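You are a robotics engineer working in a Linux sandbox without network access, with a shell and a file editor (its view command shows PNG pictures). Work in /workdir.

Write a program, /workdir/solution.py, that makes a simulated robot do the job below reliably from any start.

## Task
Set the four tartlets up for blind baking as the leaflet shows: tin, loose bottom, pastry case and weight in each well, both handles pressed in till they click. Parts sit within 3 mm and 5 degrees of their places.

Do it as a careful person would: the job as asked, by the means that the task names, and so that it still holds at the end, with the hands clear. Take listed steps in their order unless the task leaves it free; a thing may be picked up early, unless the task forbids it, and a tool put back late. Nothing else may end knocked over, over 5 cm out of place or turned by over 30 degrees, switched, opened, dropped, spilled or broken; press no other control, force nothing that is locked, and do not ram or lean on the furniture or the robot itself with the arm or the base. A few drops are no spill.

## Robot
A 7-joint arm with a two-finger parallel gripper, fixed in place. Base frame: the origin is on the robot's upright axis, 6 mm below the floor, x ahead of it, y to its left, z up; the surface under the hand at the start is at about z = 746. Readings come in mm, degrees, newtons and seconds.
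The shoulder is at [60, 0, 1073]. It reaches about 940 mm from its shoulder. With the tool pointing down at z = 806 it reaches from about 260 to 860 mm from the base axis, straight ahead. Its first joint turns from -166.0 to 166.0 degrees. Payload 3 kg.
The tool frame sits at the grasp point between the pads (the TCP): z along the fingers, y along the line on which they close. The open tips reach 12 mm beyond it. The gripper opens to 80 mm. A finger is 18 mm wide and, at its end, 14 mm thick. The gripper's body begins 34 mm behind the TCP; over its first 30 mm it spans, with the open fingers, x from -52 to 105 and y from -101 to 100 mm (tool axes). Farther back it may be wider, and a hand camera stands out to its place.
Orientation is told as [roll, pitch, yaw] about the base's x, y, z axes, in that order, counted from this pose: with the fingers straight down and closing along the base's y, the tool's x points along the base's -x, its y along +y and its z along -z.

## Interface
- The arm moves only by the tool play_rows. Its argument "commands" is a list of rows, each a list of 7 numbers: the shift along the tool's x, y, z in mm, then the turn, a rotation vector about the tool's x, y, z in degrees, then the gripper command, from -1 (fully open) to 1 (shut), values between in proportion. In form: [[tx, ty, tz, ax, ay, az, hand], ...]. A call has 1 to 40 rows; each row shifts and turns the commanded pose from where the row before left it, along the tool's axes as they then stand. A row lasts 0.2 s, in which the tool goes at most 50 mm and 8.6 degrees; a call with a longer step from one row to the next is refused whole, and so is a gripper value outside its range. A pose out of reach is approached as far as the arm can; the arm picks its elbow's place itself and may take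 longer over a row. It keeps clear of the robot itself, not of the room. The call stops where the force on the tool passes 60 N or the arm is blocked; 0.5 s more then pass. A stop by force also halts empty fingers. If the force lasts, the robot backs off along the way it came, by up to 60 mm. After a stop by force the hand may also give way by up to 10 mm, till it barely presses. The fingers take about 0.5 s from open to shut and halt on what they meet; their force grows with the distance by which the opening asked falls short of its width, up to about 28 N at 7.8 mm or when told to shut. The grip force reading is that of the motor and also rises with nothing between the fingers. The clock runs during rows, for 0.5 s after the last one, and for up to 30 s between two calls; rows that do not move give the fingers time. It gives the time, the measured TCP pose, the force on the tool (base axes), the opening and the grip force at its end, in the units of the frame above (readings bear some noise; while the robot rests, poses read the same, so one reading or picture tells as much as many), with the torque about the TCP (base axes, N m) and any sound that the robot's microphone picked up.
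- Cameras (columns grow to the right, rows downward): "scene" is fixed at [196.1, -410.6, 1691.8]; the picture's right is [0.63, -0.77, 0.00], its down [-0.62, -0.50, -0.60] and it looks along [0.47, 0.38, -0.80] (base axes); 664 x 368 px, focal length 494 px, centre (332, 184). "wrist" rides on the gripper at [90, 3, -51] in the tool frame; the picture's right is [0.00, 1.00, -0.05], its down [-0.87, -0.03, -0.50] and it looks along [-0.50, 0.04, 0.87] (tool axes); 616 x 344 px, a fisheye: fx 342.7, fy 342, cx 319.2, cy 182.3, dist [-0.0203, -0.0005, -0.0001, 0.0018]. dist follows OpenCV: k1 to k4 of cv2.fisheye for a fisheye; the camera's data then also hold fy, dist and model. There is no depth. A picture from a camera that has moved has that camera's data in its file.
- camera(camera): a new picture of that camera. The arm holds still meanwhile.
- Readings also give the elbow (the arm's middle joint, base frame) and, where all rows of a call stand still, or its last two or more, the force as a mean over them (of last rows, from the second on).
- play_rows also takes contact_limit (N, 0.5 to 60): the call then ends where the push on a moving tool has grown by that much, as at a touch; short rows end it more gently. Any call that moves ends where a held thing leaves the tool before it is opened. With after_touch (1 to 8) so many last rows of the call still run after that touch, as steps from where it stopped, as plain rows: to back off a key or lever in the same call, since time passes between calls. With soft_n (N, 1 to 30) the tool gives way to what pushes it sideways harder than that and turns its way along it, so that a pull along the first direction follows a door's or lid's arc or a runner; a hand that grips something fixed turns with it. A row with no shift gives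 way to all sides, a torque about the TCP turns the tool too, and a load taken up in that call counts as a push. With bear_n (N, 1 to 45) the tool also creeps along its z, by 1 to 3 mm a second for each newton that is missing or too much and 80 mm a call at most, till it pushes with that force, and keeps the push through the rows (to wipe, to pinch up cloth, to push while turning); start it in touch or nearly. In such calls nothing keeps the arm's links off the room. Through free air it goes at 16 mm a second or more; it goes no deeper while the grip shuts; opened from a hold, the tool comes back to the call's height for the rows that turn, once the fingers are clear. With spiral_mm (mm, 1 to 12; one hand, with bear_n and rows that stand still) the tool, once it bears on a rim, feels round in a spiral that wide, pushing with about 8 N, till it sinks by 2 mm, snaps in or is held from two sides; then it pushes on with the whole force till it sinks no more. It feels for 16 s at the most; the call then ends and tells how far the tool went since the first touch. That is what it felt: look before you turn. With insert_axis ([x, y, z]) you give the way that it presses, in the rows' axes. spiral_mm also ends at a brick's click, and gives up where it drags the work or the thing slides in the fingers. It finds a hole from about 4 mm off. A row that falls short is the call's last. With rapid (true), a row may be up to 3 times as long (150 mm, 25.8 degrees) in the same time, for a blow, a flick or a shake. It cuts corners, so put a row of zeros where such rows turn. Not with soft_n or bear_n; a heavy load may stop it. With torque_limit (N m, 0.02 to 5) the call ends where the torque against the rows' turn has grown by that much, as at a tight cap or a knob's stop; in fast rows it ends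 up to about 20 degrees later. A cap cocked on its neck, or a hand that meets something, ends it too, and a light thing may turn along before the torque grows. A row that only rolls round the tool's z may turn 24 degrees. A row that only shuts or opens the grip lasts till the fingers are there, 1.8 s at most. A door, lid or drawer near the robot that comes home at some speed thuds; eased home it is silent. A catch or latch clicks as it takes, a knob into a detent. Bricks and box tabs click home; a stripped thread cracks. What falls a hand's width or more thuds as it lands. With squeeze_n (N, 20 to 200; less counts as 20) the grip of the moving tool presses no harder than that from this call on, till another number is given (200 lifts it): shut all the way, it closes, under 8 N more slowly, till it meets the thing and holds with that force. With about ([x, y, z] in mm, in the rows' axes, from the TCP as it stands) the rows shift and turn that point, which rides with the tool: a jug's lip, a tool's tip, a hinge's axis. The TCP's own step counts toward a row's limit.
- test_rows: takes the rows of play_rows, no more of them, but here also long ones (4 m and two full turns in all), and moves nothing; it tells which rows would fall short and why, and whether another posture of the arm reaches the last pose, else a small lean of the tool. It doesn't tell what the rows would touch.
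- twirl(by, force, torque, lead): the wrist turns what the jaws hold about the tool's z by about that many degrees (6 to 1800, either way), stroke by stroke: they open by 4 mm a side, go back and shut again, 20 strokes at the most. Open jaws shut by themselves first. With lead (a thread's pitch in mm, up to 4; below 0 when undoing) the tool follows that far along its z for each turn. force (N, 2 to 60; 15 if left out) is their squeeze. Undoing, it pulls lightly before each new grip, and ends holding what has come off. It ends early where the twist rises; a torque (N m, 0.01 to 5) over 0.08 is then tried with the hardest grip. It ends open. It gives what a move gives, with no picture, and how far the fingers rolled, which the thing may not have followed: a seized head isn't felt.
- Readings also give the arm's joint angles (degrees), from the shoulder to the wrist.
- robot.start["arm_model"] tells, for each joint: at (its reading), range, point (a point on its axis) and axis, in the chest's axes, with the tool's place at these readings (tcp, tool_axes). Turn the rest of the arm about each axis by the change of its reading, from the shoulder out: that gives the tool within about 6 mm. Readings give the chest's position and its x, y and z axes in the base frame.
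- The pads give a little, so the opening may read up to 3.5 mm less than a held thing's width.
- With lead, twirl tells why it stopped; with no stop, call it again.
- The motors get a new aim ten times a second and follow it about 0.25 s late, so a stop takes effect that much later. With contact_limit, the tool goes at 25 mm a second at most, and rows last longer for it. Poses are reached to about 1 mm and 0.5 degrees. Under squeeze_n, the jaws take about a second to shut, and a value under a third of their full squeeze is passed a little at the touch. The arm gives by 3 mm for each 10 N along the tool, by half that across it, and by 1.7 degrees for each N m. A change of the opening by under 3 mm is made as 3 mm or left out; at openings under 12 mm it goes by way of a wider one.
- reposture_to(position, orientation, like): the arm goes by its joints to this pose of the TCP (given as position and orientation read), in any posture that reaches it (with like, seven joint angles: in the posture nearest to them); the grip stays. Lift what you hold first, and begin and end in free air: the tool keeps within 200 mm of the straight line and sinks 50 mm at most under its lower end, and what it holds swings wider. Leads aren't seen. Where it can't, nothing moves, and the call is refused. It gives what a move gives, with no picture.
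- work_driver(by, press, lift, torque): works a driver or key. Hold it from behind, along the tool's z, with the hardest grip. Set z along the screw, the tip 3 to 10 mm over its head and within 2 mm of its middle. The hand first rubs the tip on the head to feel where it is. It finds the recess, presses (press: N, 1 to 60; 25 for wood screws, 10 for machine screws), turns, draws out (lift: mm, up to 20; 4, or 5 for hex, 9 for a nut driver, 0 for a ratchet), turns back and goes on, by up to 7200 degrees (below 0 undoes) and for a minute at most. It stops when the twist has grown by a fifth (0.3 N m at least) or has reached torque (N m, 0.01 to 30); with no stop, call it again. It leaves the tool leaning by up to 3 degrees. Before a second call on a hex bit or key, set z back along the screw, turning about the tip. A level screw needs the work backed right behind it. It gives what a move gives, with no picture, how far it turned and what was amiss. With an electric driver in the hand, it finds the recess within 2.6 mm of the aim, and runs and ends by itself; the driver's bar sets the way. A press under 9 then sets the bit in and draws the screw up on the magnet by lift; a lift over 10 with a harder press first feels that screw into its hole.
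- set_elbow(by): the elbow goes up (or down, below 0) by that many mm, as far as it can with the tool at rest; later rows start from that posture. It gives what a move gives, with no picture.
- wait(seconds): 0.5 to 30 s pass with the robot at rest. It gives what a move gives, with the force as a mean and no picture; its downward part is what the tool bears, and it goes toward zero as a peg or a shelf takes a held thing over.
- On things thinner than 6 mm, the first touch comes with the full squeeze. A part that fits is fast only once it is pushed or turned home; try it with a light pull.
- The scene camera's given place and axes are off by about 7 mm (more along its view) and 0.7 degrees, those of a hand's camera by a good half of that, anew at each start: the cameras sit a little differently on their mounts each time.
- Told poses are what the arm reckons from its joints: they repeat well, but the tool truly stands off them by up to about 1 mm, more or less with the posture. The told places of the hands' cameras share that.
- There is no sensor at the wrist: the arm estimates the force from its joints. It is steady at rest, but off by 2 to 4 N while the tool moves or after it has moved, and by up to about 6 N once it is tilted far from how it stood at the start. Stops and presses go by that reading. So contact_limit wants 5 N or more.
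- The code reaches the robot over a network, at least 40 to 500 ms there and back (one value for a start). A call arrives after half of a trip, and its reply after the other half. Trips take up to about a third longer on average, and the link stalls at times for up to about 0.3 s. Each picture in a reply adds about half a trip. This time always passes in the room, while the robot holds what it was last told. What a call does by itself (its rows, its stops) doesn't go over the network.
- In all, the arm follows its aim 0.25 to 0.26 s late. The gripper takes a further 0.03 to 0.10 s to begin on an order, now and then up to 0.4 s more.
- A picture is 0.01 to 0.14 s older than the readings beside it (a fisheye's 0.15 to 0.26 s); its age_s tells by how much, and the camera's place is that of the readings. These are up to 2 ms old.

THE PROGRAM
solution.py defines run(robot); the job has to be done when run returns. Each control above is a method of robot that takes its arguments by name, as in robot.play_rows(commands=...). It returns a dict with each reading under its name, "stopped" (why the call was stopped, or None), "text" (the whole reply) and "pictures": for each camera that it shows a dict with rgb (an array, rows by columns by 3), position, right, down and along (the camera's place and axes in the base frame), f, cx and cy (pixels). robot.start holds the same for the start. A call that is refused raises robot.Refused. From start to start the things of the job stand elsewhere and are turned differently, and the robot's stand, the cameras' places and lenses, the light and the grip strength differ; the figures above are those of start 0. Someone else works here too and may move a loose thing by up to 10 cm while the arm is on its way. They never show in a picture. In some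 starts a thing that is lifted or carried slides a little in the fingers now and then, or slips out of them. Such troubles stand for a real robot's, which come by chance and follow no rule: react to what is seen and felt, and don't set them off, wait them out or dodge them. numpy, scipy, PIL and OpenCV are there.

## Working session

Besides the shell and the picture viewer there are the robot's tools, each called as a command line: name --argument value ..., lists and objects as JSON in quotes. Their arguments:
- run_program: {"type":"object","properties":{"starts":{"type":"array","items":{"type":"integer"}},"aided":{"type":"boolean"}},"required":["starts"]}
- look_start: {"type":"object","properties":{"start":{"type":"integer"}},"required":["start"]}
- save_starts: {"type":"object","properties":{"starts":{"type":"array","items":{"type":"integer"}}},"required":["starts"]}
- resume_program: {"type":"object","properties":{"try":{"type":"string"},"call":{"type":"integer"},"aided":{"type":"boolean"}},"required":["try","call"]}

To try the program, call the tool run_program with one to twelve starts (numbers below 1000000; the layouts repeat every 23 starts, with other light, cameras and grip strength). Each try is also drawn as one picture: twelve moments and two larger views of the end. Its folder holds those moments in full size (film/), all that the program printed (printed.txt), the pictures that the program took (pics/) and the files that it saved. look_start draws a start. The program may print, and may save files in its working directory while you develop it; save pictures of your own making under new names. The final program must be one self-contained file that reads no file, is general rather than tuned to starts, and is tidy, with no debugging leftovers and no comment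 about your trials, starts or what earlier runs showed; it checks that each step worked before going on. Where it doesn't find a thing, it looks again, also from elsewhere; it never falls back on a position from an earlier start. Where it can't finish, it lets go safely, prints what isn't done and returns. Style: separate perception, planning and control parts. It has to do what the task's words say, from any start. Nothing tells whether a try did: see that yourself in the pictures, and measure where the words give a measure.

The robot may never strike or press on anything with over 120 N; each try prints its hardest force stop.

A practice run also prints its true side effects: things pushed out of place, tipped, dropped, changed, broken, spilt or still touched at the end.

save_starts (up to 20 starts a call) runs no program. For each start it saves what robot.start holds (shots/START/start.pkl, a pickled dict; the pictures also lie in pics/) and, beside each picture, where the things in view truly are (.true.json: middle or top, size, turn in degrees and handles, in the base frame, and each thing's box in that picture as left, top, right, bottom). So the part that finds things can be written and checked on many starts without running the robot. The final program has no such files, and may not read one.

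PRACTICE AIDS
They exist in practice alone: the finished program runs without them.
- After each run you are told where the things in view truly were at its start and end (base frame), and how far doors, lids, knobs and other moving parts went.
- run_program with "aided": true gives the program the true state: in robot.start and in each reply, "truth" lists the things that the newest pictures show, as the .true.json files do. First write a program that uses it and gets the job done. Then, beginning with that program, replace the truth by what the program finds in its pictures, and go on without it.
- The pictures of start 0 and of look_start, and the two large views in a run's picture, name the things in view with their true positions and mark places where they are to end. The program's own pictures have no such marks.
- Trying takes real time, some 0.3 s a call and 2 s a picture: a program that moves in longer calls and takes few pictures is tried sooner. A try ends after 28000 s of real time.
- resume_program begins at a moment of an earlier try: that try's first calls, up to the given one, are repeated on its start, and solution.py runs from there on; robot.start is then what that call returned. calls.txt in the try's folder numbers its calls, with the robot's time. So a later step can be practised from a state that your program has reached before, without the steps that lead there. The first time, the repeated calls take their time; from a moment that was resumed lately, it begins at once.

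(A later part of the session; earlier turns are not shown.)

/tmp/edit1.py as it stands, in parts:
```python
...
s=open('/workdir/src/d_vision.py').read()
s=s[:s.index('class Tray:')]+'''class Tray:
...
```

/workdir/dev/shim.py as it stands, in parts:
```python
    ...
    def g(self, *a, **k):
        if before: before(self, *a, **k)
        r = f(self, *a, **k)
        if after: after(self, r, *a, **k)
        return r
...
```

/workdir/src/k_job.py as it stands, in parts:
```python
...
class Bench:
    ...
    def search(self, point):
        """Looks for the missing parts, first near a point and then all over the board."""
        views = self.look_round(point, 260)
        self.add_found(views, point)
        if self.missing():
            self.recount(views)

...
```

run_program --starts '[183,184,185,186,187,188,189,190,191,192,193,196]' --aided false

```text
start 183: the program ran to its end; ended at 658 s after 511 calls; force stops 0; side effects: none; picture: runs/025_start183/film.png
truly, at the start (base frame, mm): round tartlet tin middle [750.0, -203.0, 752.0], turned -39.0 degrees; round tin bottom middle [623.0, 240.0, 755.0], turned 58.0 degrees; round pastry case middle [728.0, -411.0, 753.0], turned 64.0 degrees; round pie weight middle [678.0, -379.0, 761.0], turned 17.0 degrees; square tartlet tin middle [846.0, 225.0, 752.0], turned -11.0 degrees; square tin bottom middle [713.0, 235.0, 755.0], turned 71.0 degrees; square pastry case middle [696.0, 172.0, 753.0], turned 71.0 degrees; square pie weight middle [566.0, -332.0, 761.0], turned 122.0 degrees; square tartlet tin middle [820.0, 326.0, 752.0], turned 2.0 degrees; square tin bottom middle [613.0, 162.0, 755.0], turned -98.0 degrees; square pastry case middle [722.0, -320.0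, 753.0], turned -52.0 degrees; square pie weight middle [456.0, -225.0, 755.0], turned -81.0 degrees; round tartlet tin middle [782.0, 138.0, 752.0], turned 116.0 degrees; round tin bottom middle [727.0, 316.0, 755.0], turned -105.0 degrees; round pastry case middle [680.0, -203.0, 753.0], turned -173.0 degrees; round pie weight middle [495.0, -155.0, 761.0], turned -116.0 degrees
truly, at the end (base frame, mm): round tartlet tin middle [653.0, -63.0, 759.0], turned -17.0 degrees; round pastry case middle [741.0, 4.0, 763.0], turned 57.0 degrees; round pie weight middle [741.0, 4.0, 774.0], turned 24.0 degrees; square tartlet tin middle [665.0, 14.0, 759.0], turned 82.0 degrees; square pastry case middle [664.0, 14.0, 763.0], turned 81.0 degrees; square pie weight middle [665.0, 15.0, 774.0], turned 82.0 degrees; square tartlet tin middle [731.0, -74.0, 759.0], turned 172.0 degrees; square pastry case middle [731.0, -74.0, 763.0], turned -9.0 degrees; square pie weight middle [731.0, -73.0, 774.0], turned 172.0 degrees; round tartlet tin middle [741.0, 3.0, 759.0], turned 138.0 degrees; round pastry case middle [653.0, -63.0, 763.0], turned -166.0 degrees; round pie weight middle [654.0, -63.0, 774.0], turned -109.0 degrees; rack handle middle [683.0, -129.0, 778.0], turned -98.0 degrees; rack handle middle [711.0, 70.0, 778.0], turned 82.0 degrees; tartlet rack middle [697.0, -30.0, 752.0], turned -98.0 degrees; tartlet board middle [662.0, -25.0, 743.0], turned -98.0 degrees
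104 pics cpu 51 ["handle wasn't gripped."] Done.

start 184: the program ran to its end; ended at 673 s after 502 calls; force stops 0; side effects: none; picture: runs/025_start184/film.png
truly, at the start (base frame, mm): round tartlet tin middle [825.0, 218.0, 767.0], turned 5.0 degrees; round tin bottom middle [750.0, 387.0, 770.0], turned -96.0 degrees; round pastry case middle [725.0, -166.0, 768.0], turned 136.0 degrees; round pie weight middle [598.0, -328.0, 776.0], turned 150.0 degrees; square tartlet tin middle [655.0, -147.0, 767.0], turned -141.0 degrees; square tin bottom middle [636.0, 315.0, 770.0], turned -79.0 degrees; square pastry case middle [794.0, 279.0, 768.0], turned -56.0 degrees; square pie weight middle [668.0, -210.0, 776.0], turned 115.0 degrees; square tartlet tin middle [729.0, 223.0, 767.0], turned 33.0 degrees; square tin bottom middle [628.0, 227.0, 770.0], turned -117.0 degrees; square pastry case middle [735.0, -365.0, 768.0], turned 23.0 degrees; square pie weight middle [470.0, -14.0, 764.0], turned 99.0 degrees; round tartlet tin middle [731.0, -275.0, 767.0], turned -135.0 degrees; round tin bottom middle [733.0, 299.0, 770.0], turned -90.0 degrees; round pastry case middle [826.0, 377.0, 768.0], turned -171.0 degrees; round pie weight middle [530.0, 99.0, 776.0], turned 177.0 degrees
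truly, at the end (base frame, mm): round tartlet tin middle [753.0, 68.0, 774.0], turned -19.0 degrees; round pastry case middle [664.0, 5.0, 778.0], turned 141.0 degrees; round pie weight middle [754.0, 68.0, 789.0], turned 157.0 degrees; square tartlet tin middle [740.0, -8.0, 774.0], turned -99.0 degrees; square pastry case middle [675.0, 81.0, 778.0], turned -98.0 degrees; square pie weight middle [742.0, -8.0, 789.0], turned 81.0 degrees; square tartlet tin middle [675.0, 81.0, 774.0], turned -9.0 degrees; square pastry case middle [741.0, -8.0, 778.0], turned -9.0 degrees; square pie weight middle [676.0, 80.0, 789.0], turned 82.0 degrees; round tartlet tin middle [664.0, 3.0, 774.0], turned -129.0 degrees; round pastry case middle [754.0, 69.0, 778.0], turned -29.0 degrees; round pie weight middle [664.0, 4.0, 789.0], turned -178.0 degrees; rack handle middle [693.0, -63.0, 793.0], turned -98.0 degrees; rack handle middle [724.0, 135.0, 793.0], turned 81.0 degrees; tartlet rack middle [708.0, 36.0, 767.0], turned -99.0 degrees; tartlet board middle [674.0, 42.0, 758.0], turned -99.0 degrees
100 pics cpu 51 [] Done.

start 185: the program ran to its end; ended at 672 s after 505 calls; force stops 0; side effects: none; picture: runs/025_start185/film.png
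truly, at the start (base frame, mm): round tartlet tin middle [675.0, 267.0, 764.0], turned -105.0 degrees; round tin bottom middle [694.0, 335.0, 767.0], turned 86.0 degrees; round pastry case middle [768.0, 258.0, 765.0], turned -174.0 degrees; round pie weight middle [596.0, -183.0, 773.0], turned -10.0 degrees; square tartlet tin middle [703.0, -114.0, 764.0], turned 167.0 degrees; square tin bottom middle [679.0, 424.0, 767.0], turned 131.0 degrees; square pastry case middle [822.0, -84.0, 765.0], turned 105.0 degrees; square pie weight middle [740.0, -178.0, 773.0], turned -41.0 degrees; square tartlet tin middle [773.0, 340.0, 764.0], turned 38.0 degrees; square tin bottom middle [601.0, 236.0, 767.0], turned 104.0 degrees; square pastry case middle [810.0, -281.0, 765.0], turned -83.0 degrees; square pie weight middle [602.0, -42.0, 773.0], turned 59.0 degrees; round tartlet tin middle [823.0, -202.0, 764.0], turned 43.0 degrees; round tin bottom middle [599.0, 326.0, 767.0], turned 117.0 degrees; round pastry case middle [752.0, 445.0, 765.0], turned 127.0 degrees; round pie weight middle [744.0, -256.0, 773.0], turned -95.0 degrees
truly, at the end (base frame, mm): round tartlet tin middle [761.0, 119.0, 771.0], turned -101.0 degrees; round pastry case middle [761.0, 118.0, 775.0], turned -172.0 degrees; round pie weight middle [689.0, 34.0, 786.0], turned -6.0 degrees; square tartlet tin middle [767.0, 40.0, 771.0], turned -176.0 degrees; square pastry case middle [766.0, 40.0, 775.0], turned 94.0 degrees; square pie weight middle [766.0, 40.0, 786.0], turned 4.0 degrees; square tartlet tin middle [684.0, 113.0, 771.0], turned 94.0 degrees; square pastry case middle [683.0, 113.0, 775.0], turned 3.0 degrees; square pie weight middle [684.0, 113.0, 786.0], turned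 94.0 degrees; round tartlet tin middle [688.0, 35.0, 771.0], turned 75.0 degrees; round pastry case middle [689.0, 33.0, 775.0], turned -170.0 degrees; round pie weight middle [761.0, 118.0, 786.0], turned -91.0 degrees; rack handle middle [718.0, 176.0, 790.0], turned 94.0 degrees; rack handle middle [732.0, -24.0, 790.0], turned -86.0 degrees; tartlet rack middle [725.0, 76.0, 764.0], turned -86.0 degrees; tartlet board middle [690.0, 74.0, 755.0], turned -86.0 degrees
105 pics cpu 56 ["round case isn't where it was."] Done.

start 186: the program ran to its end; ended at 772 s after 556 calls; force stops 0; side effects: none; picture: runs/025_start186/film.png
truly, at the start (base frame, mm): round tartlet tin middle [795.0, -264.0, 766.0], turned -55.0 degrees; round tin bottom middle [594.0, 343.0, 770.0], turned 88.0 degrees; round pastry case middle [806.0, 461.0, 767.0], turned 8.0 degrees; round pie weight middle [736.0, -204.0, 775.0], turned 179.0 degrees; square tartlet tin middle [823.0, 363.0, 766.0], turned -51.0 degrees; square tin bottom middle [687.0, 435.0, 770.0], turned 77.0 degrees; square pastry case middle [824.0, -194.0, 767.0], turned 128.0 degrees; square pie weight middle [703.0, -307.0, 775.0], turned 47.0 degrees; square tartlet tin middle [699.0, 264.0, 766.0], turned -3.0 degrees; square tin bottom middle [688.0, 344.0, 770.0], turned -104.0 degrees; square pastry case middle [767.0, -106.0, 767.0], turned -46.0 degrees; square pie weight middle [567.0, -101.0, 775.0], turned 126.0 degrees; round tartlet tin middle [660.0, -76.0, 766.0], turned -141.0 degrees; round tin bottom middle [593.0, 252.0, 770.0], turned -71.0 degrees; round pastry case middle [769.0, 238.0, 767.0], turned 24.0 degrees; round pie weight middle [545.0, -202.0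, 775.0], turned 176.0 degrees
truly, at the end (base frame, mm): round tartlet tin middle [740.0, 121.0, 773.0], turned -54.0 degrees; round pastry case middle [662.0, 42.0, 778.0], turned 68.0 degrees; round pie weight middle [661.0, 42.0, 788.0], turned 180.0 degrees; square tartlet tin middle [740.0, 43.0, 773.0], turned -180.0 degrees; square pastry case middle [661.0, 121.0, 778.0], turned 90.0 degrees; square pie weight middle [662.0, 121.0, 788.0], turned 90.0 degrees; square tartlet tin middle [662.0, 120.0, 773.0], turned 1.0 degrees; square pastry case middle [740.0, 43.0, 778.0], turned -90.0 degrees; square pie weight middle [740.0, 43.0, 788.0], turned 90.0 degrees; round tartlet tin middle [661.0, 42.0, 773.0], turned -140.0 degrees; round pastry case middle [739.0, 121.0, 778.0], turned 25.0 degrees; round pie weight middle [739.0, 121.0, 788.0], turned 176.0 degrees; rack handle middle [701.0, -18.0, 792.0], turned -89.0 degrees; rack handle middle [700.0, 182.0, 792.0], turned 90.0 degrees; tartlet rack middle [701.0, 82.0, 766.0], turned -90.0 degrees; tartlet board middle [665.0, 82.0, 757.0], turned -90.0 degrees
114 pics cpu 54 ["square case isn't where it was.", 'square case slipped out.'] Done.

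start 187: the program ran to its end; ended at 830 s after 564 calls; force stops 0; side effects: none; picture: runs/025_start187/film.png
truly, at the start (base frame, mm): round tartlet tin middle [615.0, 294.0, 770.0], turned 9.0 degrees; round tin bottom middle [627.0, 388.0, 773.0], turned 113.0 degrees; round pastry case middle [817.0, -18.0, 770.0], turned 119.0 degrees; round pie weight middle [695.0, -147.0, 778.0], turned -112.0 degrees; square tartlet tin middle [735.0, 407.0, 770.0], turned 45.0 degrees; square tin bottom middle [602.0, 469.0, 773.0], turned -81.0 degrees; square pastry case middle [721.0, 317.0, 770.0], turned 48.0 degrees; square pie weight middle [727.0, -241.0, 778.0], turned -100.0 degrees; square tartlet tin middle [739.0, 539.0, 766.0], turned 140.0 degrees; square tin bottom middle [535.0, 371.0, 773.0], turned 78.0 degrees; square pastry case middle [880.0, -229.0, 770.0], turned -167.0 degrees; square pie weight middle [564.0, -144.0, 778.0], turned 26.0 degrees; round tartlet tin middle [855.0, -156.0, 770.0], turned 99.0 degrees; round tin bottom middle [555.0, 273.0, 773.0], turned 103.0 degrees; round pastry case middle [732.0, -23.0, 770.0], turned 106.0 degrees; round pie weight middle [519.0, 103.0, 778.0], turned 19.0 degrees
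truly, at the end (base frame, mm): round tartlet tin middle [721.0, 178.0, 777.0], turned 6.0 degrees; round pastry case middle [721.0, 176.0, 781.0], turned 115.0 degrees; round pie weight middle [721.0, 177.0, 791.0], turned -114.0 degrees; square tartlet tin middle [645.0, 160.0, 777.0], turned 12.0 degrees; square pastry case middle [644.0, 160.0, 781.0], turned 12.0 degrees; square pie weight middle [644.0, 161.0, 791.0], turned -78.0 degrees; square tartlet tin middle [738.0, 101.0, 777.0], turned 12.0 degrees; square pastry case middle [738.0, 101.0, 781.0], turned 101.0 degrees; square pie weight middle [738.0, 101.0, 791.0], turned 12.0 degrees; round tartlet tin middle [663.0, 84.0, 777.0], turned 67.0 degrees; round pastry case middle [662.0, 84.0, 781.0], turned 102.0 degrees; round pie weight middle [661.0, 83.0, 791.0], turned 16.0 degrees; rack handle middle [713.0, 33.0, 795.0], turned -77.0 degrees; rack handle middle [669.0, 228.0, 795.0], turned 103.0 degrees; tartlet rack middle [691.0, 131.0, 770.0], turned -78.0 degrees; tartlet board middle [658.0, 124.0, 760.0], turned -78.0 degrees
113 pics cpu 57 ['round case slipped out.'] Done.

start 188: the program ran to its end; ended at 809 s after 584 calls; force stops 0; side effects: none; picture: runs/025_start188/film.png
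truly, at the start (base frame, mm): round tartlet tin middle [625.0, -500.0, 762.0], turned 170.0 degrees; round tin bottom middle [595.0, 52.0, 765.0], turned 107.0 degrees; round pastry case middle [788.0, 123.0, 763.0], turned -92.0 degrees; round pie weight middle [697.0, -502.0, 770.0], turned -17.0 degrees; square tartlet tin middle [768.0, -316.0, 762.0], turned -6.0 degrees; square tin bottom middle [685.0, 232.0, 765.0], turned 63.0 degrees; square pastry case middle [762.0, 45.0, 763.0], turned -158.0 degrees; square pie weight middle [661.0, -395.0, 770.0], turned -36.0 degrees; square tartlet tin middle [834.0, 282.0, 757.0], turned 51.0 degrees; square tin bottom middle [688.0, 132.0, 765.0], turned 81.0 degrees; square pastry case middle [675.0, 36.0, 763.0], turned -89.0 degrees; square pie weight middle [527.0, -66.0, 770.0], turned 74.0 degrees; round tartlet tin middle [817.0, -441.0, 762.0], turned -104.0 degrees; round tin bottom middle [591.0, 133.0, 765.0], turned 103.0 degrees; round pastry case middle [693.0, -287.0, 763.0], turned -162.0 degrees; round pie weight middle [484.0, -294.0, 764.0], turned 57.0 degrees
truly, at the end (base frame, mm): round tartlet tin middle [739.0, -87.0, 769.0], turned 169.0 degrees; round pastry case middle [739.0, -87.0, 773.0], turned -92.0 degrees; round pie weight middle [739.0, -86.0, 784.0], turned -48.0 degrees; square tartlet tin middle [738.0, -165.0, 769.0], turned -1.0 degrees; square pastry case middle [737.0, -165.0, 773.0], turned 180.0 degrees; square pie weight middle [738.0, -165.0, 784.0], turned -1.0 degrees; square tartlet tin middle [662.0, -86.0, 769.0], turned 179.0 degrees; square pastry case middle [660.0, -86.0, 773.0], turned -91.0 degrees; square pie weight middle [661.0, -86.0, 784.0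], turned 90.0 degrees; round tartlet tin middle [660.0, -163.0, 769.0], turned 33.0 degrees; round pastry case middle [660.0, -163.0, 773.0], turned -163.0 degrees; round pie weight middle [660.0, -163.0, 784.0], turned -17.0 degrees; rack handle middle [701.0, -25.0, 787.0], turned 89.0 degrees; rack handle middle [698.0, -225.0, 787.0], turned -91.0 degrees; tartlet rack middle [699.0, -125.0, 762.0], turned -91.0 degrees; tartlet board middle [664.0, -125.0, 752.0], turned -91.0 degrees
116 pics cpu 72 ['round case slipped out.'] Done.

start 189: the program ran to its end; ended at 837 s after 613 calls; force stops 0; side effects: none; picture: runs/025_start189/film.png
truly, at the start (base frame, mm): round tartlet tin middle [777.0, -90.0, 756.0], turned 23.0 degrees; round tin bottom middle [525.0, 432.0, 759.0], turned -115.0 degrees; round pastry case middle [797.0, 30.0, 757.0], turned -81.0 degrees; round pie weight middle [643.0, -104.0, 764.0], turned 61.0 degrees; square tartlet tin middle [645.0, 83.0, 756.0], turned 79.0 degrees; square tin bottom middle [595.0, 537.0, 759.0], turned -50.0 degrees; square pastry case middle [678.0, 627.0, 757.0], turned 90.0 degrees; square pie weight middle [650.0, -9.0, 764.0], turned 66.0 degrees; square tartlet tin middle [699.0, 471.0, 756.0], turned -9.0 degrees; square tin bottom middle [589.0, 623.0, 759.0], turned 99.0 degrees; square pastry case middle [764.0, 120.0, 757.0], turned 48.0 degrees; square pie weight middle [475.0, 278.0, 764.0], turned 36.0 degrees; round tartlet tin middle [593.0, 451.0, 756.0], turned 27.0 degrees; round tin bottom middle [510.0, 522.0, 759.0], turned -111.0 degrees; round pastry case middle [688.0, 554.0, 757.0], turned -41.0 degrees; round pie weight middle [486.0, 189.0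, 764.0], turned 140.0 degrees
truly, at the end (base frame, mm): round tartlet tin middle [618.0, 232.0, 763.0], turned 16.0 degrees; round pastry case middle [618.0, 231.0, 767.0], turned -85.0 degrees; round pie weight middle [684.0, 319.0, 778.0], turned 68.0 degrees; square tartlet tin middle [695.0, 242.0, 763.0], turned 98.0 degrees; square pastry case middle [607.0, 308.0, 767.0], turned -172.0 degrees; square pie weight middle [695.0, 241.0, 778.0], turned 98.0 degrees; square tartlet tin middle [607.0, 309.0, 763.0], turned 98.0 degrees; square pastry case middle [695.0, 242.0, 767.0], turned 97.0 degrees; square pie weight middle [607.0, 309.0, 778.0], turned 7.0 degrees; round tartlet tin middle [684.0, 320.0, 763.0], turned 20.0 degrees; round pastry case middle [685.0, 319.0, 767.0], turned 12.0 degrees; round pie weight middle [618.0, 232.0, 778.0], turned 133.0 degrees; rack handle middle [638.0, 374.0, 781.0], turned 98.0 degrees; rack handle middle [664.0, 176.0, 781.0], turned -82.0 degrees; tartlet board middle [616.0, 271.0, 746.0], turned -82.0 degrees; tartlet rack middle [651.0, 275.0, 756.0], turned -82.0 degrees
121 pics cpu 57 ['round case slipped out.', 'round case slipped out.', 'round case slipped out.'] Done.

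start 190: the program ran to its end; ended at 732 s after 516 calls; force stops 0; side effects: none; picture: runs/025_start190/film.png
truly, at the start (base frame, mm): round tartlet tin middle [765.0, 241.0, 757.0], turned 86.0 degrees; round tin bottom middle [674.0, 312.0, 760.0], turned 86.0 degrees; round pastry case middle [659.0, 238.0, 758.0], turned -1.0 degrees; round pie weight middle [636.0, -310.0, 766.0], turned -153.0 degrees; square tartlet tin middle [774.0, -109.0, 757.0], turned -95.0 degrees; square tin bottom middle [672.0, 406.0, 760.0], turned -85.0 degrees; square pastry case middle [765.0, -213.0, 758.0], turned -90.0 degrees; square pie weight middle [633.0, -210.0, 766.0], turned -73.0 degrees; square tartlet tin middle [765.0, 431.0, 757.0], turned 129.0 degrees; square tin bottom middle [575.0, 310.0, 760.0], turned 109.0 degrees; square pastry case middle [748.0, 326.0, 758.0], turned -9.0 degrees; square pie weight middle [522.0, -241.0, 766.0], turned -34.0 degrees; round tartlet tin middle [813.0, -332.0, 757.0], turned 92.0 degrees; round tin bottom middle [579.0, 215.0, 760.0], turned 72.0 degrees; round pastry case middle [672.0, -123.0, 758.0], turned -90.0 degrees; round pie weight middle [499.0, -171.0, 766.0], turned 16.0 degrees
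truly, at the end (base frame, mm): round tartlet tin middle [728.0, 88.0, 764.0], turned 71.0 degrees; round pastry case middle [728.0, 89.0, 768.0], turned -2.0 degrees; round pie weight middle [728.0, 88.0, 779.0], turned -153.0 degrees; square tartlet tin middle [729.0, 10.0, 764.0], turned -90.0 degrees; square pastry case middle [728.0, 10.0, 768.0], turned -90.0 degrees; square pie weight middle [728.0, 10.0, 779.0], turned -90.0 degrees; square tartlet tin middle [650.0, 88.0, 764.0], turned 180.0 degrees; square pastry case middle [651.0, 88.0, 768.0], turned -1.0 degrees; square pie weight middle [650.0, 88.0, 779.0], turned 0.0 degrees; round tartlet tin middle [650.0, 10.0, 764.0], turned -148.0 degrees; round pastry case middle [650.0, 10.0, 768.0], turned -92.0 degrees; round pie weight middle [650.0, 10.0, 779.0], turned -14.0 degrees; rack handle middle [689.0, -51.0, 783.0], turned -90.0 degrees; rack handle middle [689.0, 149.0, 783.0], turned 90.0 degrees; tartlet rack middle [689.0, 49.0, 757.0], turned -90.0 degrees; tartlet board middle [654.0, 49.0, 748.0], turned -90.0 degrees
105 pics cpu 53 ["round case isn't where it was."] Done.

start 191: the program ran to its end; ended at 863 s after 520 calls; force stops 0; side effects: none; picture: runs/025_start191/film.png
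truly, at the start (base frame, mm): round tartlet tin middle [786.0, 115.0, 767.0], turned -26.0 degrees; round tin bottom middle [705.0, 226.0, 770.0], turned 95.0 degrees; round pastry case middle [672.0, 128.0, 768.0], turned 48.0 degrees; round pie weight middle [607.0, -259.0, 776.0], turned -138.0 degrees; square tartlet tin middle [767.0, -402.0, 767.0], turned 132.0 degrees; square tin bottom middle [711.0, 321.0, 770.0], turned 94.0 degrees; square pastry case middle [714.0, -294.0, 768.0], turned -103.0 degrees; square pie weight middle [664.0, -410.0, 776.0], turned -83.0 degrees; square tartlet tin middle [836.0, 363.0, 763.0], turned 27.0 degrees; square tin bottom middle [604.0, 151.0, 770.0], turned -105.0 degrees; square pastry case middle [807.0, 216.0, 768.0], turned -25.0 degrees; square pie weight middle [556.0, -44.0, 776.0], turned 8.0 degrees; round tartlet tin middle [752.0, -201.0, 767.0], turned -105.0 degrees; round tin bottom middle [605.0, 240.0, 770.0], turned -97.0 degrees; round pastry case middle [656.0, -216.0, 768.0], turned 156.0 degrees; round pie weight middle [471.0, -7.0, 764.0], turned -118.0 degrees
truly, at the end (base frame, mm): round tartlet tin middle [732.0, -1.0, 774.0], turned -48.0 degrees; round pastry case middle [731.0, 0.0, 778.0], turned 42.0 degrees; round pie weight middle [731.0, -1.0, 789.0], turned -129.0 degrees; square tartlet tin middle [722.0, -78.0, 774.0], turned 83.0 degrees; square pastry case middle [723.0, -78.0, 778.0], turned -96.0 degrees; square pie weight middle [723.0, -77.0, 789.0], turned -97.0 degrees; square tartlet tin middle [654.0, 8.0, 774.0], turned 83.0 degrees; square pastry case middle [653.0, 8.0, 778.0], turned -6.0 degrees; square pie weight middle [654.0, 9.0, 789.0], turned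 -7.0 degrees; round tartlet tin middle [645.0, -70.0, 774.0], turned -142.0 degrees; round pastry case middle [645.0, -70.0, 778.0], turned 150.0 degrees; round pie weight middle [645.0, -70.0, 789.0], turned -123.0 degrees; rack handle middle [700.0, 64.0, 793.0], turned 83.0 degrees; rack handle middle [677.0, -135.0, 793.0], turned -97.0 degrees; tartlet rack middle [688.0, -35.0, 767.0], turned -97.0 degrees; tartlet board middle [653.0, -31.0, 758.0], turned -97.0 degrees
108 pics cpu 49 ["square tin isn't where it was.", 'round case slipped out.'] Done.

start 192: the program ran to its end; ended at 730 s after 488 calls; force stops 0; side effects: none; picture: runs/025_start192/film.png
truly, at the start (base frame, mm): round tartlet tin middle [788.0, 107.0, 753.0], turned -51.0 degrees; round tin bottom middle [703.0, 137.0, 756.0], turned -104.0 degrees; round pastry case middle [689.0, 47.0, 754.0], turned -95.0 degrees; round pie weight middle [537.0, -434.0, 762.0], turned 8.0 degrees; square tartlet tin middle [722.0, -329.0, 753.0], turned 169.0 degrees; square tin bottom middle [712.0, 218.0, 756.0], turned 104.0 degrees; square pastry case middle [768.0, 19.0, 754.0], turned 125.0 degrees; square pie weight middle [597.0, -351.0, 762.0], turned -136.0 degrees; square tartlet tin middle [820.0, 250.0, 753.0], turned 174.0 degrees; square tin bottom middle [591.0, 60.0, 756.0], turned -102.0 degrees; square pastry case middle [652.0, -295.0, 754.0], turned -31.0 degrees; square pie weight middle [508.0, 35.0, 762.0], turned -69.0 degrees; round tartlet tin middle [730.0, -416.0, 753.0], turned -143.0 degrees; round tin bottom middle [609.0, 148.0, 756.0], turned -91.0 degrees; round pastry case middle [674.0, -508.0, 754.0], turned 68.0 degrees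; round pie weight middle [416.0, -377.0, 750.0], turned -162.0 degrees
truly, at the end (base frame, mm): round tartlet tin middle [722.0, -95.0, 760.0], turned -104.0 degrees; round pastry case middle [723.0, -94.0, 764.0], turned -88.0 degrees; round pie weight middle [634.0, -161.0, 775.0], turned 15.0 degrees; square tartlet tin middle [712.0, -172.0, 760.0], turned 172.0 degrees; square pastry case middle [646.0, -85.0, 764.0], turned 171.0 degrees; square pie weight middle [711.0, -172.0, 775.0], turned -98.0 degrees; square tartlet tin middle [645.0, -85.0, 760.0], turned -9.0 degrees; square pastry case middle [711.0, -173.0, 764.0], turned -10.0 degrees; square pie weight middle [645.0, -85.0, 775.0], turned -100.0 degrees; round tartlet tin middle [634.0, -161.0, 760.0], turned -151.0 degrees; round pastry case middle [634.0, -162.0, 764.0], turned 59.0 degrees; round pie weight middle [723.0, -95.0, 775.0], turned -156.0 degrees; rack handle middle [693.0, -29.0, 779.0], turned -98.0 degrees; rack handle middle [664.0, -227.0, 779.0], turned -98.0 degrees; tartlet rack middle [678.0, -128.0, 753.0], turned -98.0 degrees; tartlet board middle [644.0, -123.0, 744.0], turned -98.0 degrees
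100 pics cpu 52 ["square case isn't where it was."] Done.

start 193: the program ran to its end; ended at 934 s after 560 calls; force stops 0; side effects: none; picture: runs/025_start193/film.png
truly, at the start (base frame, mm): round tartlet tin middle [773.0, 33.0, 769.0], turned -152.0 degrees; round tin bottom middle [695.0, 145.0, 772.0], turned 85.0 degrees; round pastry case middle [770.0, -476.0, 770.0], turned -139.0 degrees; round pie weight middle [670.0, -477.0, 778.0], turned -92.0 degrees; square tartlet tin middle [751.0, -302.0, 769.0], turned 5.0 degrees; square tin bottom middle [711.0, 239.0, 772.0], turned 85.0 degrees; square pastry case middle [762.0, 137.0, 770.0], turned 68.0 degrees; square pie weight middle [573.0, -490.0, 778.0], turned 138.0 degrees; square tartlet tin middle [722.0, -381.0, 769.0], turned -117.0 degrees; square tin bottom middle [604.0, 154.0, 772.0], turned 82.0 degrees; square pastry case middle [688.0, 74.0, 770.0], turned -104.0 degrees; square pie weight middle [584.0, -407.0, 778.0], turned 49.0 degrees; round tartlet tin middle [792.0, 248.0, 769.0], turned 7.0 degrees; round tin bottom middle [593.0, 65.0, 772.0], turned 93.0 degrees; round pastry case middle [664.0, -269.0, 770.0], turned -125.0 degrees; round pie weight middle [462.0, -511.0, 771.0], turned -32.0 degrees
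truly, at the end (base frame, mm): round tartlet tin middle [732.0, -81.0, 776.0], turned -128.0 degrees; round pastry case middle [731.0, -82.0, 780.0], turned -174.0 degrees; round pie weight middle [646.0, -151.0, 791.0], turned -97.0 degrees; square tartlet tin middle [724.0, -157.0, 776.0], turned -6.0 degrees; square pastry case middle [723.0, -158.0, 780.0], turned 85.0 degrees; square pie weight middle [654.0, -72.0, 791.0], turned 174.0 degrees; square tartlet tin middle [655.0, -72.0, 776.0], turned -96.0 degrees; square pastry case middle [655.0, -73.0, 780.0], turned -96.0 degrees; square pie weight middle [724.0, -159.0, 791.0], turned 84.0 degrees; round tartlet tin middle [646.0, -149.0, 776.0], turned 0.0 degrees; round pastry case middle [646.0, -150.0, 780.0], turned -130.0 degrees; round pie weight middle [732.0, -80.0, 791.0], turned -46.0 degrees; rack handle middle [699.0, -15.0, 795.0], turned 84.0 degrees; rack handle middle [679.0, -214.0, 795.0], turned -96.0 degrees; tartlet rack middle [689.0, -115.0, 769.0], turned -96.0 degrees; tartlet board middle [654.0, -112.0, 760.0], turned -96.0 degrees
112 pics cpu 52 ['arm was stopped on its way.'] Done.

start 196: the program ran to its end; ended at 820 s after 530 calls; force stops 0; side effects: none; picture: runs/025_start196/film.png
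truly, at the start (base frame, mm): round tartlet tin middle [662.0, 95.0, 757.0], turned 9.0 degrees; round tin bottom middle [671.0, 200.0, 760.0], turned 90.0 degrees; round pastry case middle [783.0, -240.0, 758.0], turned 129.0 degrees; round pie weight middle [769.0, -439.0, 766.0], turned -127.0 degrees; square tartlet tin middle [773.0, 317.0, 757.0], turned 134.0 degrees; square tin bottom middle [592.0, 106.0, 760.0], turned -103.0 degrees; square pastry case middle [873.0, -306.0, 755.0], turned -43.0 degrees; square pie weight middle [658.0, -456.0, 766.0], turned 151.0 degrees; square tartlet tin middle [837.0, -375.0, 757.0], turned -25.0 degrees; square tin bottom middle [580.0, 188.0, 760.0], turned -63.0 degrees; square pastry case middle [781.0, 139.0, 758.0], turned -111.0 degrees; square pie weight middle [576.0, -155.0, 766.0], turned 137.0 degrees; round tartlet tin middle [804.0, 207.0, 757.0], turned -64.0 degrees; round tin bottom middle [663.0, 291.0, 760.0], turned -111.0 degrees; round pastry case middle [683.0, -221.0, 758.0], turned 53.0 degrees; round pie weight middle [498.0, -152.0, 754.0], turned 176.0 degrees
truly, at the end (base frame, mm): round tartlet tin middle [750.0, -17.0, 764.0], turned -4.0 degrees; round pastry case middle [750.0, -16.0, 768.0], turned 134.0 degrees; round pie weight middle [750.0, -17.0, 779.0], turned -138.0 degrees; square tartlet tin middle [757.0, -94.0, 764.0], turned 95.0 degrees; square pastry case middle [756.0, -94.0, 768.0], turned 6.0 degrees; square pie weight middle [757.0, -95.0, 779.0], turned -175.0 degrees; square tartlet tin middle [673.0, -23.0, 764.0], turned -85.0 degrees; square pastry case middle [672.0, -24.0, 768.0], turned -85.0 degrees; square pie weight middle [671.0, -23.0,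 779.0], turned 95.0 degrees; round tartlet tin middle [679.0, -102.0, 764.0], turned -29.0 degrees; round pastry case middle [679.0, -102.0, 768.0], turned 59.0 degrees; round pie weight middle [679.0, -101.0, 779.0], turned -179.0 degrees; rack handle middle [724.0, -159.0, 783.0], turned -85.0 degrees; rack handle middle [706.0, 41.0, 783.0], turned 95.0 degrees; tartlet rack middle [715.0, -59.0, 757.0], turned -85.0 degrees; tartlet board middle [681.0, -62.0, 748.0], turned -85.0 degrees
104 pics cpu 52 ['square case slipped out.'] Done.
```

```bash
cd /workdir; for r in 186 187 188 189 191 196; do echo == $r; grep -v "pic " runs/025_start$r/out.txt | awk '/^PART/{buf=""} {buf=buf"\n"$0} /^Trying.*slipped/{print buf; f=1} f&&/FIND/{print; f=0}' | grep -v " feel \|refit\|^$" | sed -E 's/  +/ /g; s/array//g; s/ e[0-9.]+\/[0-9.]+ F\[[^]]*\]//; s/ q\[[^]]*\] el[0-9]+//' | awk '{k=$0; sub(/^ t[0-9]+ /,"",k); print}' | grep -v "w6[67]\.\|w7[0-9]" | cut -c1-130; done
```

```text
== 186
PART <square case [ 73.7 -253. 3.7] tilt 0.1 yaw 39.6 s1.29>
 plan direct cost 5.6 w52.0 o67 pick [ 73.7 -253. 19.8] lean 0 tw 40
 t406 n1 [ 73.9 -253.7 20.1] lean 0 tw 39 w43.2 g17.9 STOP row 1: the held thing left the tool; the commande 
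 t407 n4 [ 73.5 -253.4 59.4] lean 0 tw 39 w49.0 g0.1 
 t408 n1 [ 73.8 -253.4 59.4] lean 0 tw 39 w49.0 g0.0 
 t409 n1 [ 73.7 -253.4 59.4] lean 0 tw 39 w49.0 g0.1 
 t409 n1 [ 73.7 -253.4 59.4] lean 0 tw 39 w49.0 g0.1 
 t410 n1 [ 73.7 -253.4 59.4] lean 0 tw 39 w49.0 g0.0 
Trying again: the square case slipped out.
 FIND [71, 72, 73] ['square case'] ['<square case [ 73.7 -253.8 3.6] tilt 0.0 yaw 39.6 s1.39>']
== 187
PART <round case [ 7.8 -158.7 3.7] tilt 0.0 yaw -11.5 s1.29>
 plan direct cost 3.4 w51.9 o67 pick [ 7.8 -158.7 19.8] lean 0 tw 93
 t463 n1 [ 7.1 -158. 19.8] lean 0 tw 94 w46.5 g8.5 STOP row 1: the held thing left the tool; the commande 
 t465 n4 [ 6.8 -158.1 59.4] lean 0 tw 93 w48.5 g0.1 
 t466 n1 [ 6.8 -158.1 59.3] lean 0 tw 93 w48.5 g0.0 
 t467 n1 [ 6.8 -158.1 59.3] lean 0 tw 93 w48.5 g0.2 
 t468 n1 [ 6.8 -158.1 59.3] lean 0 tw 93 w48.5 g0.0 
 t469 n1 [ 6.8 -158.1 59.3] lean 0 tw 93 w48.5 g0.0 
Trying again: the round case slipped out.
 FIND [72, 73, 74] ['round case'] ['<round case [ 8.5 -159.6 3.5] tilt 0.0 yaw -11.0 s1.28>']
== 188
PART <round case [ -3.9 -161.2 3.6] tilt 0.0 yaw 1.1 s1.23>
 plan direct cost 3.3 w51.9 o67 pick [ -3.9 -161.2 19.7] lean 0 tw 1
 t426 n1 [ -3.8 -161. 19.5] lean 0 tw 1 w45.8 g2.2 STOP row 1: the held thing left the tool; the commande 
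 t428 n4 [ -4.1 -160.9 59.3] lean 0 tw 1 w48.8 g0.0 
 t429 n1 [ -4.1 -160.9 59.3] lean 0 tw 1 w48.8 g0.0 
 t430 n1 [ -4.1 -160.9 59.3] lean 0 tw 1 w48.8 g0.2 
 t431 n1 [ -4.1 -160.9 59.3] lean 0 tw 1 w48.8 g0.1 
 t432 n1 [ -4.1 -160.9 59.3] lean 0 tw 1 w48.8 g0.0 
Trying again: the round case slipped out.
 FIND [71, 72, 73] ['round case'] ['<round case [ -4.1 -160.1 3.6] tilt 0.0 yaw 0.6 s1.02>']
== 189
PART <round case [ 113. -262.3 3.6] tilt 0.0 yaw -8.1 s1.01>
 plan direct cost 5.0 w51.9 o67 pick [ 113.1 -262.3 19.7] lean 0 tw 82
 raise_elbow t406 [-13, 54, 44, 94, -22, 40, -65] [7, 44, 19, 95, 10, 38, -84] [-0.1 0.5 0. ] None
 t416 n1 [ 112.6 -262.6 19.2] lean 1 tw 82 w46.2 g3.3 STOP row 1: the held thing left the tool; the commande 
 t417 n4 [ 112.9 -262.1 59.1] lean 1 tw 82 w49.0 g0.1 
 t418 n1 [ 112.9 -262.1 58.9] lean 1 tw 82 w49.0 g0.1 
 t419 n1 [ 112.9 -262.1 59. ] lean 1 tw 82 w49.0 g0.0 
 t420 n1 [ 112.9 -262.1 59. ] lean 1 tw 82 w49.0 g0.0 
 t421 n1 [ 112.9 -262.1 59. ] lean 1 tw 82 w49.0 g0.1 
Trying again: the round case slipped out.
 FIND [70, 71, 72] ['round case'] ['<round case [ 113.4 -263.2 3.5] tilt 0.0 yaw -7.3 s1.20>']
PART <round case [ 113.4 -263.2 3.5] tilt 0.0 yaw -7.3 s1.20>
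 plan direct cost 5.3 w51.9 o67 pick [ 113.4 -263.2 19.6] lean 0 tw 83
 t467 n1 [ 112.5 -263.3 20.1] lean 0 tw 83 w45.8 g2.7 STOP row 1: the held thing left the tool; the commande 
 t469 n4 [ 112.2 -263.2 59.7] lean 0 tw 83 w49.0 g0.0 
 t470 n1 [ 112.2 -263.2 59.6] lean 0 tw 83 w49.0 g0.0 
 t471 n1 [ 112.2 -263.2 59.7] lean 0 tw 83 w49.0 g0.1 
 t472 n1 [ 112.2 -263.2 59.7] lean 0 tw 83 w49.0 g0.1 
 t472 n1 [ 112.2 -263.2 59.7] lean 0 tw 83 w49.0 g0.0 
Trying again: the round case slipped out.
 FIND [77, 78, 79] ['round case'] ['<round case [ 113. -263. 3.5] tilt 0.0 yaw -8.2 s1.17>']
PART <round case [ 113. -263. 3.5] tilt 0.0 yaw -8.2 s1.17>
 plan direct cost 5.3 w51.9 o67 pick [ 113. -263. 19.6] lean 0 tw 82
 t519 n1 [ 113.1 -262.7 19.6] lean 0 tw 82 w46.0 g3.2 STOP row 1: the held thing left the tool; the commande 
 t521 n4 [ 112.8 -262.7 58.7] lean 0 tw 82 w48.5 g0.0 
 t522 n1 [ 112.9 -262.7 58.6] lean 0 tw 82 w48.5 g0.0 
 t523 n1 [ 112.9 -262.7 58.6] lean 0 tw 82 w48.5 g0.1 
 t524 n1 [ 112.9 -262.7 58.6] lean 0 tw 82 w48.5 g0.0 
 t524 n1 [ 112.9 -262.7 58.6] lean 0 tw 82 w48.5 g0.1 
Trying again: the round case slipped out.
 FIND [84, 85, 86] ['round case'] ['<round case [ 113.3 -262.8 3.5] tilt 0.0 yaw -8.0 s1.20>']
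== 191
PART <round case [-34.5 160.5 3.5] tilt 0.0 yaw 6.4 s1.31>
 plan direct cost 3.5 w51.9 o67 pick [-34.5 160.4 19.6] lean 0 tw 21
 t507 n1 [-34.5 160.4 20.4] lean 0 tw 21 w45.8 g2.9 STOP row 1: the held thing left the tool; the commande 
 t509 n4 [-34.6 160.1 60.3] lean 0 tw 21 w49.3 g0.0 
 t510 n1 [-34.6 160.3 60.1] lean 0 tw 21 w49.3 g0.0 
 t511 n1 [-34.6 160.3 60.2] lean 0 tw 21 w49.3 g0.0 
 t512 n1 [-34.6 160.3 60.2] lean 0 tw 21 w49.3 g0.1 
 t513 n1 [-34.6 160.3 60.2] lean 0 tw 21 w49.3 g0.1 
Trying again: the round case slipped out.
 FIND [72, 73, 74] ['round case'] ['<round case [-35. 160.4 3.7] tilt 0.0 yaw 6.5 s1.29>']
== 196
PART <square case [ 83.6 190.8 3.6] tilt 0.0 yaw -26.2 s1.06>
 plan direct cost 4.3 w52.0 o67 pick [ 83.6 190.8 19.7] lean 0 tw -26
 t369 n1 [ 83. 190.9 20.1] lean 0 tw -27 w47.0 g6.3 STOP row 1: the held thing left the tool; the commande 
 t371 n4 [ 82.7 190.9 60.2] lean 0 tw -27 w48.5 g0.0 
 t372 n1 [ 82.7 190.8 59.9] lean 0 tw -27 w48.5 g0.1 
 t373 n1 [ 82.7 190.9 59.9] lean 0 tw -27 w48.5 g0.1 
 t374 n1 [ 82.7 190.9 59.9] lean 0 tw -27 w48.5 g0.0 
 t375 n1 [ 82.7 190.8 59.9] lean 0 tw -27 w48.5 g0.0 
Trying again: the square case slipped out.
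 FIND [58, 59, 60] ['square case'] ['<square case [ 84.3 190.9 3.5] tilt 0.0 yaw -25.8 s1.12>']
```

```bash
cd /workdir && grep -h -m3 "left the tool" runs/025_start189/calls.txt | cut -c1-400; grep -h "left the tool" runs/01[45]*/out.txt | head -2 | cut -c1-400; cat > dev/t56.py <<'EOF'
import glob,re,sys,collections
rows=[]
for f in sorted(sum((glob.glob(f'/workdir/runs/{p}_start*/out.txt') for p in sys.argv[1:]),[])):
    L=open(f).read().splitlines(); out=[]
    for i,l in enumerate(L):
        if l.startswith('PART') and 'case' in l and 'plan' in L[i+1]:
            w=float(re.search(r' w([\d.]+)',L[i+1])[1]); seq=[]
            for m in L[i+2:]:
                if m.startswith(('PART','Trying','  inhand')): break
                x=re.search(r' n(\d+) .* w([\d.]+) g([\d.]+)',m)
                if x and (seq or float(x[2])<w+1): seq.append((int(x[1]),float(x[2])-w,float(x[3]),'left the tool' in m))
            if seq:
                lift=next((s for s in seq if s[0]>1),seq[-1])
                out.append(f"{seq[0][1]:.1f}/{seq[0][2]:.0f}{'!' if seq[0][3] else ''}>{lift[2]:.1f}")
    print(f.split('/')[-2][9:],' '.join(out))
EOF
python3 dev/t56.py 022 024 025
```

```text
X [46.5] 465.6 46.5 2.9 stopped in row 1: the held thing left the tool; the commanded pose is now the measured one
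X [43.5] 466.8 43.6 1.5 stopped in row 1: the held thing left the tool; the commanded pose is now the measured one
142 
146 -3.0/2>1.5 -2.7/2>1.4 -3.3/1!>1.7 -2.6/2>1.4
161 -2.7/2>2.2 -3.0/0!>2.1 -2.2/2>1.9 -2.6/2>1.7
162 -4.1/1!>1.1 -3.2/0!>1.2 -4.0/1!>1.6 -5.7/3!>0.0 -3.0/1>1.1
163 -3.7/2!>2.8 -3.4/2!>2.6 -2.9/1>1.9 -4.0/2!>2.4
164 -3.6/0!>1.4 -2.6/2>0.1 -3.2/1!>1.1 -3.2/2>1.2 -2.9/1>1.8 -2.9/1!>1.4
165 -2.5/2>2.1 -2.5/3>2.6 -2.4/2>2.3 -2.4/2>2.3
166 -3.0/2>2.1 -3.3/2!>2.2 -3.4/2!>2.8 -5.2/10!>0.1 -3.3/1!>1.0 -4.2/2!>2.4
167 -3.6/0!>2.2 -2.9/2!>2.3 -2.8/2!>2.0 -7.8/0!>2.2
168 -3.0/1>1.6 -4.0/1!>1.3 -4.2/2!>1.4 -3.1/1!>0.9
169 -3.9/4!>3.5 -3.7/4!>3.8 -3.1/2!>2.1 -4.1/3!>4.2
170 -3.1/3>2.0 -2.7/2>1.3 -3.0/2>1.2 -2.6/2>2.1
171 -4.5/2!>2.6 -3.5/1!>0.2 -3.2/2!>1.0 -5.7/4!>0.1 -3.1/1>0.7 -4.7/2!>1.7
172 -4.7/2!>1.9 -3.3/2!>1.6 -2.9/1>1.1 -4.7/2!>1.9
173 -4.8/3>2.9 -2.8/0>0.3 -5.1/2>2.2 -4.7/2!>2.8
174 -2.5/2>2.6 -2.4/3>2.4 -2.2/3>2.9 -2.1/2>2.2 -2.1/2>2.4
175 -2.5/2>2.1 -2.5/2>2.1 -2.4/3>2.3 -2.4/3>2.6
176 -4.0/2!>2.2 -5.0/3!>2.7 -3.9/2!>1.7 -4.6/2!>2.3
177 -3.4/4!>4.0 -2.8/2>3.3 -3.1/2!>2.7 -4.4/5!>5.1
178 -2.9/2>1.8 -2.4/2>1.9 -2.3/2>1.7 -2.5/2>1.8 -2.8/2>1.9
179 -3.1/2>1.9 -4.1/2!>2.3 -4.1/2!>3.0 -3.0/0!>2.1 -2.8/2>1.7 -3.6/2!>2.6
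180 -2.9/2>2.4 -3.7/0!>1.9 -4.2/3!>3.2 -2.9/0!>2.4
181 -4.9/2!>1.9 -4.6/2!>1.9 -3.2/2!>1.1 -3.2/1>0.7
182 -3.4/4!>4.6 -2.5/3>3.6 -2.6/4>3.7 -2.9/3>3.0
183 -4.7/1!>2.1 -5.1/2!>0.8 -3.3/1!>1.7 -2.9/1>0.7
184 -2.8/2!>1.9 -3.2/7>0.3 -2.3/2>1.5 -3.1/0!>1.3
185 -4.7/4!>5.2 -3.0/3>3.2 -3.1/0!>2.6 -2.9/2>2.2
186 -4.7/7!>6.9 -8.8/18!>0.1 -4.1/6!>6.1 -4.0/5!>5.5 -3.8/5!>5.5
187 -2.6/4>3.9 -4.3/6!>5.5 -3.2/5!>4.7 -5.4/8!>0.1 -3.1/4>3.7 -3.4/4!>4.4
188 -3.3/0!>0.9 -2.9/1>0.6 -6.1/2!>0.0 -2.9/1>1.0 -5.0/2!>1.6
189 -4.8/3!>2.5 -2.9/2>1.9 -3.0/2!>1.9 -4.7/3!>3.0 -5.7/3!>0.1 -6.1/3!>0.0 -5.9/3!>0.0 -3.1/1>1.5
190 -3.0/1>1.6 -4.5/3!>3.1 -3.0/1!>2.0 -3.3/1!>1.4
191 -3.6/0!>1.5 -3.0/2!>1.9 -6.1/3!>0.0 -4.6/2!>2.7 -3.2/1!>1.9
192 -2.2/2>2.3 -2.6/2>2.4 -2.6/2>0.6 -2.6/2>2.5
193 -4.2/2!>1.9 -2.9/2>1.1 -2.9/1>1.5 -3.7/1!>1.4 -3.3/1!>1.6
196 -5.0/6!>0.0 -3.2/2!>1.3 -3.2/2!>2.3 -4.3/4!>3.8 -3.1/2>1.6 -4.5/4!>4.0
```

```bash
cd /workdir && for f in runs/01[45]*/out.txt; do echo $f; grep -h "^X" $f | sed 's/stopped in row 1: the held thing left the tool.*/!/; s/None//' | cut -c1-60 | tr '\n' '|' ; echo; done; cat dev/x6.py dev/x7.py | cut -c1-200
```

```text
runs/014_start115/out.txt
X [54, 51, 48] 396.9 45.9 3.5 |X [48] 398.3 48.2 2.1 |X [60] 399.2 60.4 0.2 |X [54, 51, 48] 401.0 46.9 2.5 |X [48] 401.9 46.9 2.4 |X [60] 402.9 59.7 0.0 |X [54, 51, 48] 404.9 47.9 1.9 |X [48] 405.9 47.9 2.1 |X [60] 406.9 60.1 0.0 |X [54, 51, 48] 409.0 47.9 1.3 |X [48] 409.9 47.9 2.2 |X [60] 411.0 60.1 0.1 |X [54, 51, 48] 413.0 47.9 1.3 |X lifted 47.9 2.9|X [54] 428.4 54.1 0.1 |X [51] 429.9 51.2 0.1 |X [48] 430.8 45.5 3.9 |X [45] 431.9 42.9 7.7 |X [45] 433.3 44.2 5.2 |X [48] 434.7 48.2 0.0 |X [48] 435.6 48.2 0.8 |X [51] 437.0 51.2 0.0 |X [54] 438.4 54.5 0.0 |X [51] 439.3 51.2 0.0 |X [48] 440.8 48.5 0.2 |X lifted 47.9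 0.1|X [55.5] 462.2 55.8 0.1 |X [52.5] 463.6 52.8 0.4 |X [49.5] 464.5 47.2 2.1 |X [46.5] 465.6 46.5 2.9 !|X [43.5] 466.8 43.6 1.5 !|X [43.5] 467.8 43.6 2.1 |X [46.5] 468.7 46.9 0.8 |X [49.5] 470.1 49.8 0.0 |X [52.5] 471.0 52.8 0.1 |X [49.5] 471.9 49.8 0.0 |X [46.5] 472.9 44.6 1.6 !|X lifted 47.9 0.0|X [56, 53, 50, 47] 489.0 44.6 3.7 stopped in row 4: the held|X [47] 490.4 47.5 1.4 |X [60] 491.3 60.4 0.0 |X [53, 47] 492.7 45.9 1.3 stopped in row 2: the held thing l|X [47] 493.6 45.9 2.3 |X [60] 494.5 60.1 0.0 |X [50, 47] 496.8 46.9 12.8 |X [47] 498.2 46.9 2.0 |X [60] 499.3 60.1 0.1 |X [56, 55, 54, 53, 52, 51, 50, 49, 48, 47] 507.0 47.2 1.5 |X lifted 47.2 0.7|X touch 0.5599620428149592|X touch 0.5599620428149592|
runs/015_start115/out.txt
X [49] 200 48.8/2.0!>48.8/1.4 47.5/2.7>47.5/2.6 48.8/1.6!>48|X lifted 48.8 1.1|X [49] 20 47.9/2.3>47.9/3.0 47.5/2.2!>47.5/2.6 47.9/2.4!>47.|X lifted 48.8 0.4|X [50] 200 49.5/0.0!>49.8/1.5 48.2/1.8!>48.5/2.1 48.8/0.7!>4|X lifted 50.5 1.6|X [55, 52, 49] 20 47.5/2.0!>47.5/1.8 48.5/2.3>48.2/1.2! 47.9|X lifted 49.2 1.1|
def experiment(job):
    arm,b=job.arm,job.bench
    def where():
        arm.look(); _S['pics'][-1]=_S['pics'][0]; c=[x for x in _S['truth'] if 'bottom' in x['name']]
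        x=min(c,key=lambda x:level_distance(np.array(x['centre']),arm.pose[:3,3]))
        return np.array(x['centre']),x,apply(inverse(arm.pose),x['centre'])
    arm.set_opening(20)
    ped=max(b.pedestals,key=lambda p:p[1]); ped=np.array([712,219,756.]); axes=turn(25*Z)@arm.pose[:3,:3]; z0=756.3
    arm.move(pose_of(ped+80*Z,axes)); arm.settle(pose_of(ped+25*Z,axes),0.8); arm.feel(pose_of(ped+11*Z,axes))
    for k in range(6):
        arm.set_opening(80); c,x,l=where(); print('X wide',k,c,l)
        if c[2]<z0+1.5: break
        arm.set_opening(20)
    rng=np.random.default_rng(1)
    for d in np.arange(3.5,10.6,0.125):
        arm.opening=52
        arm.feel(pose_of([*(c[:2]+rng.normal(0,.4,2)),z0+d],turn(rng.normal(0,.7,3))@axes)); arm.set_opening(20)
        if not arm.holds(): print('X miss',d); arm.set_opening(52); c,x,l=where(); continue
        dd=arm.pose[2,3]-z0; w=arm.width
        arm.feel(pose_of([*ped[:2],z0+d+5],axes)); arm.set_opening(46); c,x,l=where(); n=0; l0=l
        while c[2]>z0+1.5 and n<6:
            arm.set_opening(20); arm.set_opening(46); c,x,l=where(); n+=1
        print('X d %.2f'%dd,w,n,l0,c-ped)
        if abs(c[2]-z0)>2: break
    raise Setback('experiment over')
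class _Proxy:
    def __init__(s,r):
        s.r=r; s.start={**r.start,**r.wait(seconds=0.5)}; s.start['pictures']=r.camera(camera='wrist')['pictures']
    def __getattr__(s,k): return getattr(s.r,k)
def run(robot):
    robot=_Proxy(robot); r=robot.start
    def show(tag,r): print(tag,r['t'],r['position'],r['orientation'],np.int32(r['joint angles']).tolist(),r['elbow'],r['stopped'])
    show('start',r); q=r['joint angles']
    r=robot.set_elbow(by=300); show('elbow',r); print(r['text'][:300]); q=r['joint angles']
    r=robot.reposture_to(position=r['position'],orientation=r['orientation'],like=[float(heading(r['position'])),20,0,q[3],0,q[5],q[6]]); show('repost',r); print(r['text'][:300])
    r=robot.set_elbow(by=300); show('elbow',r)
```

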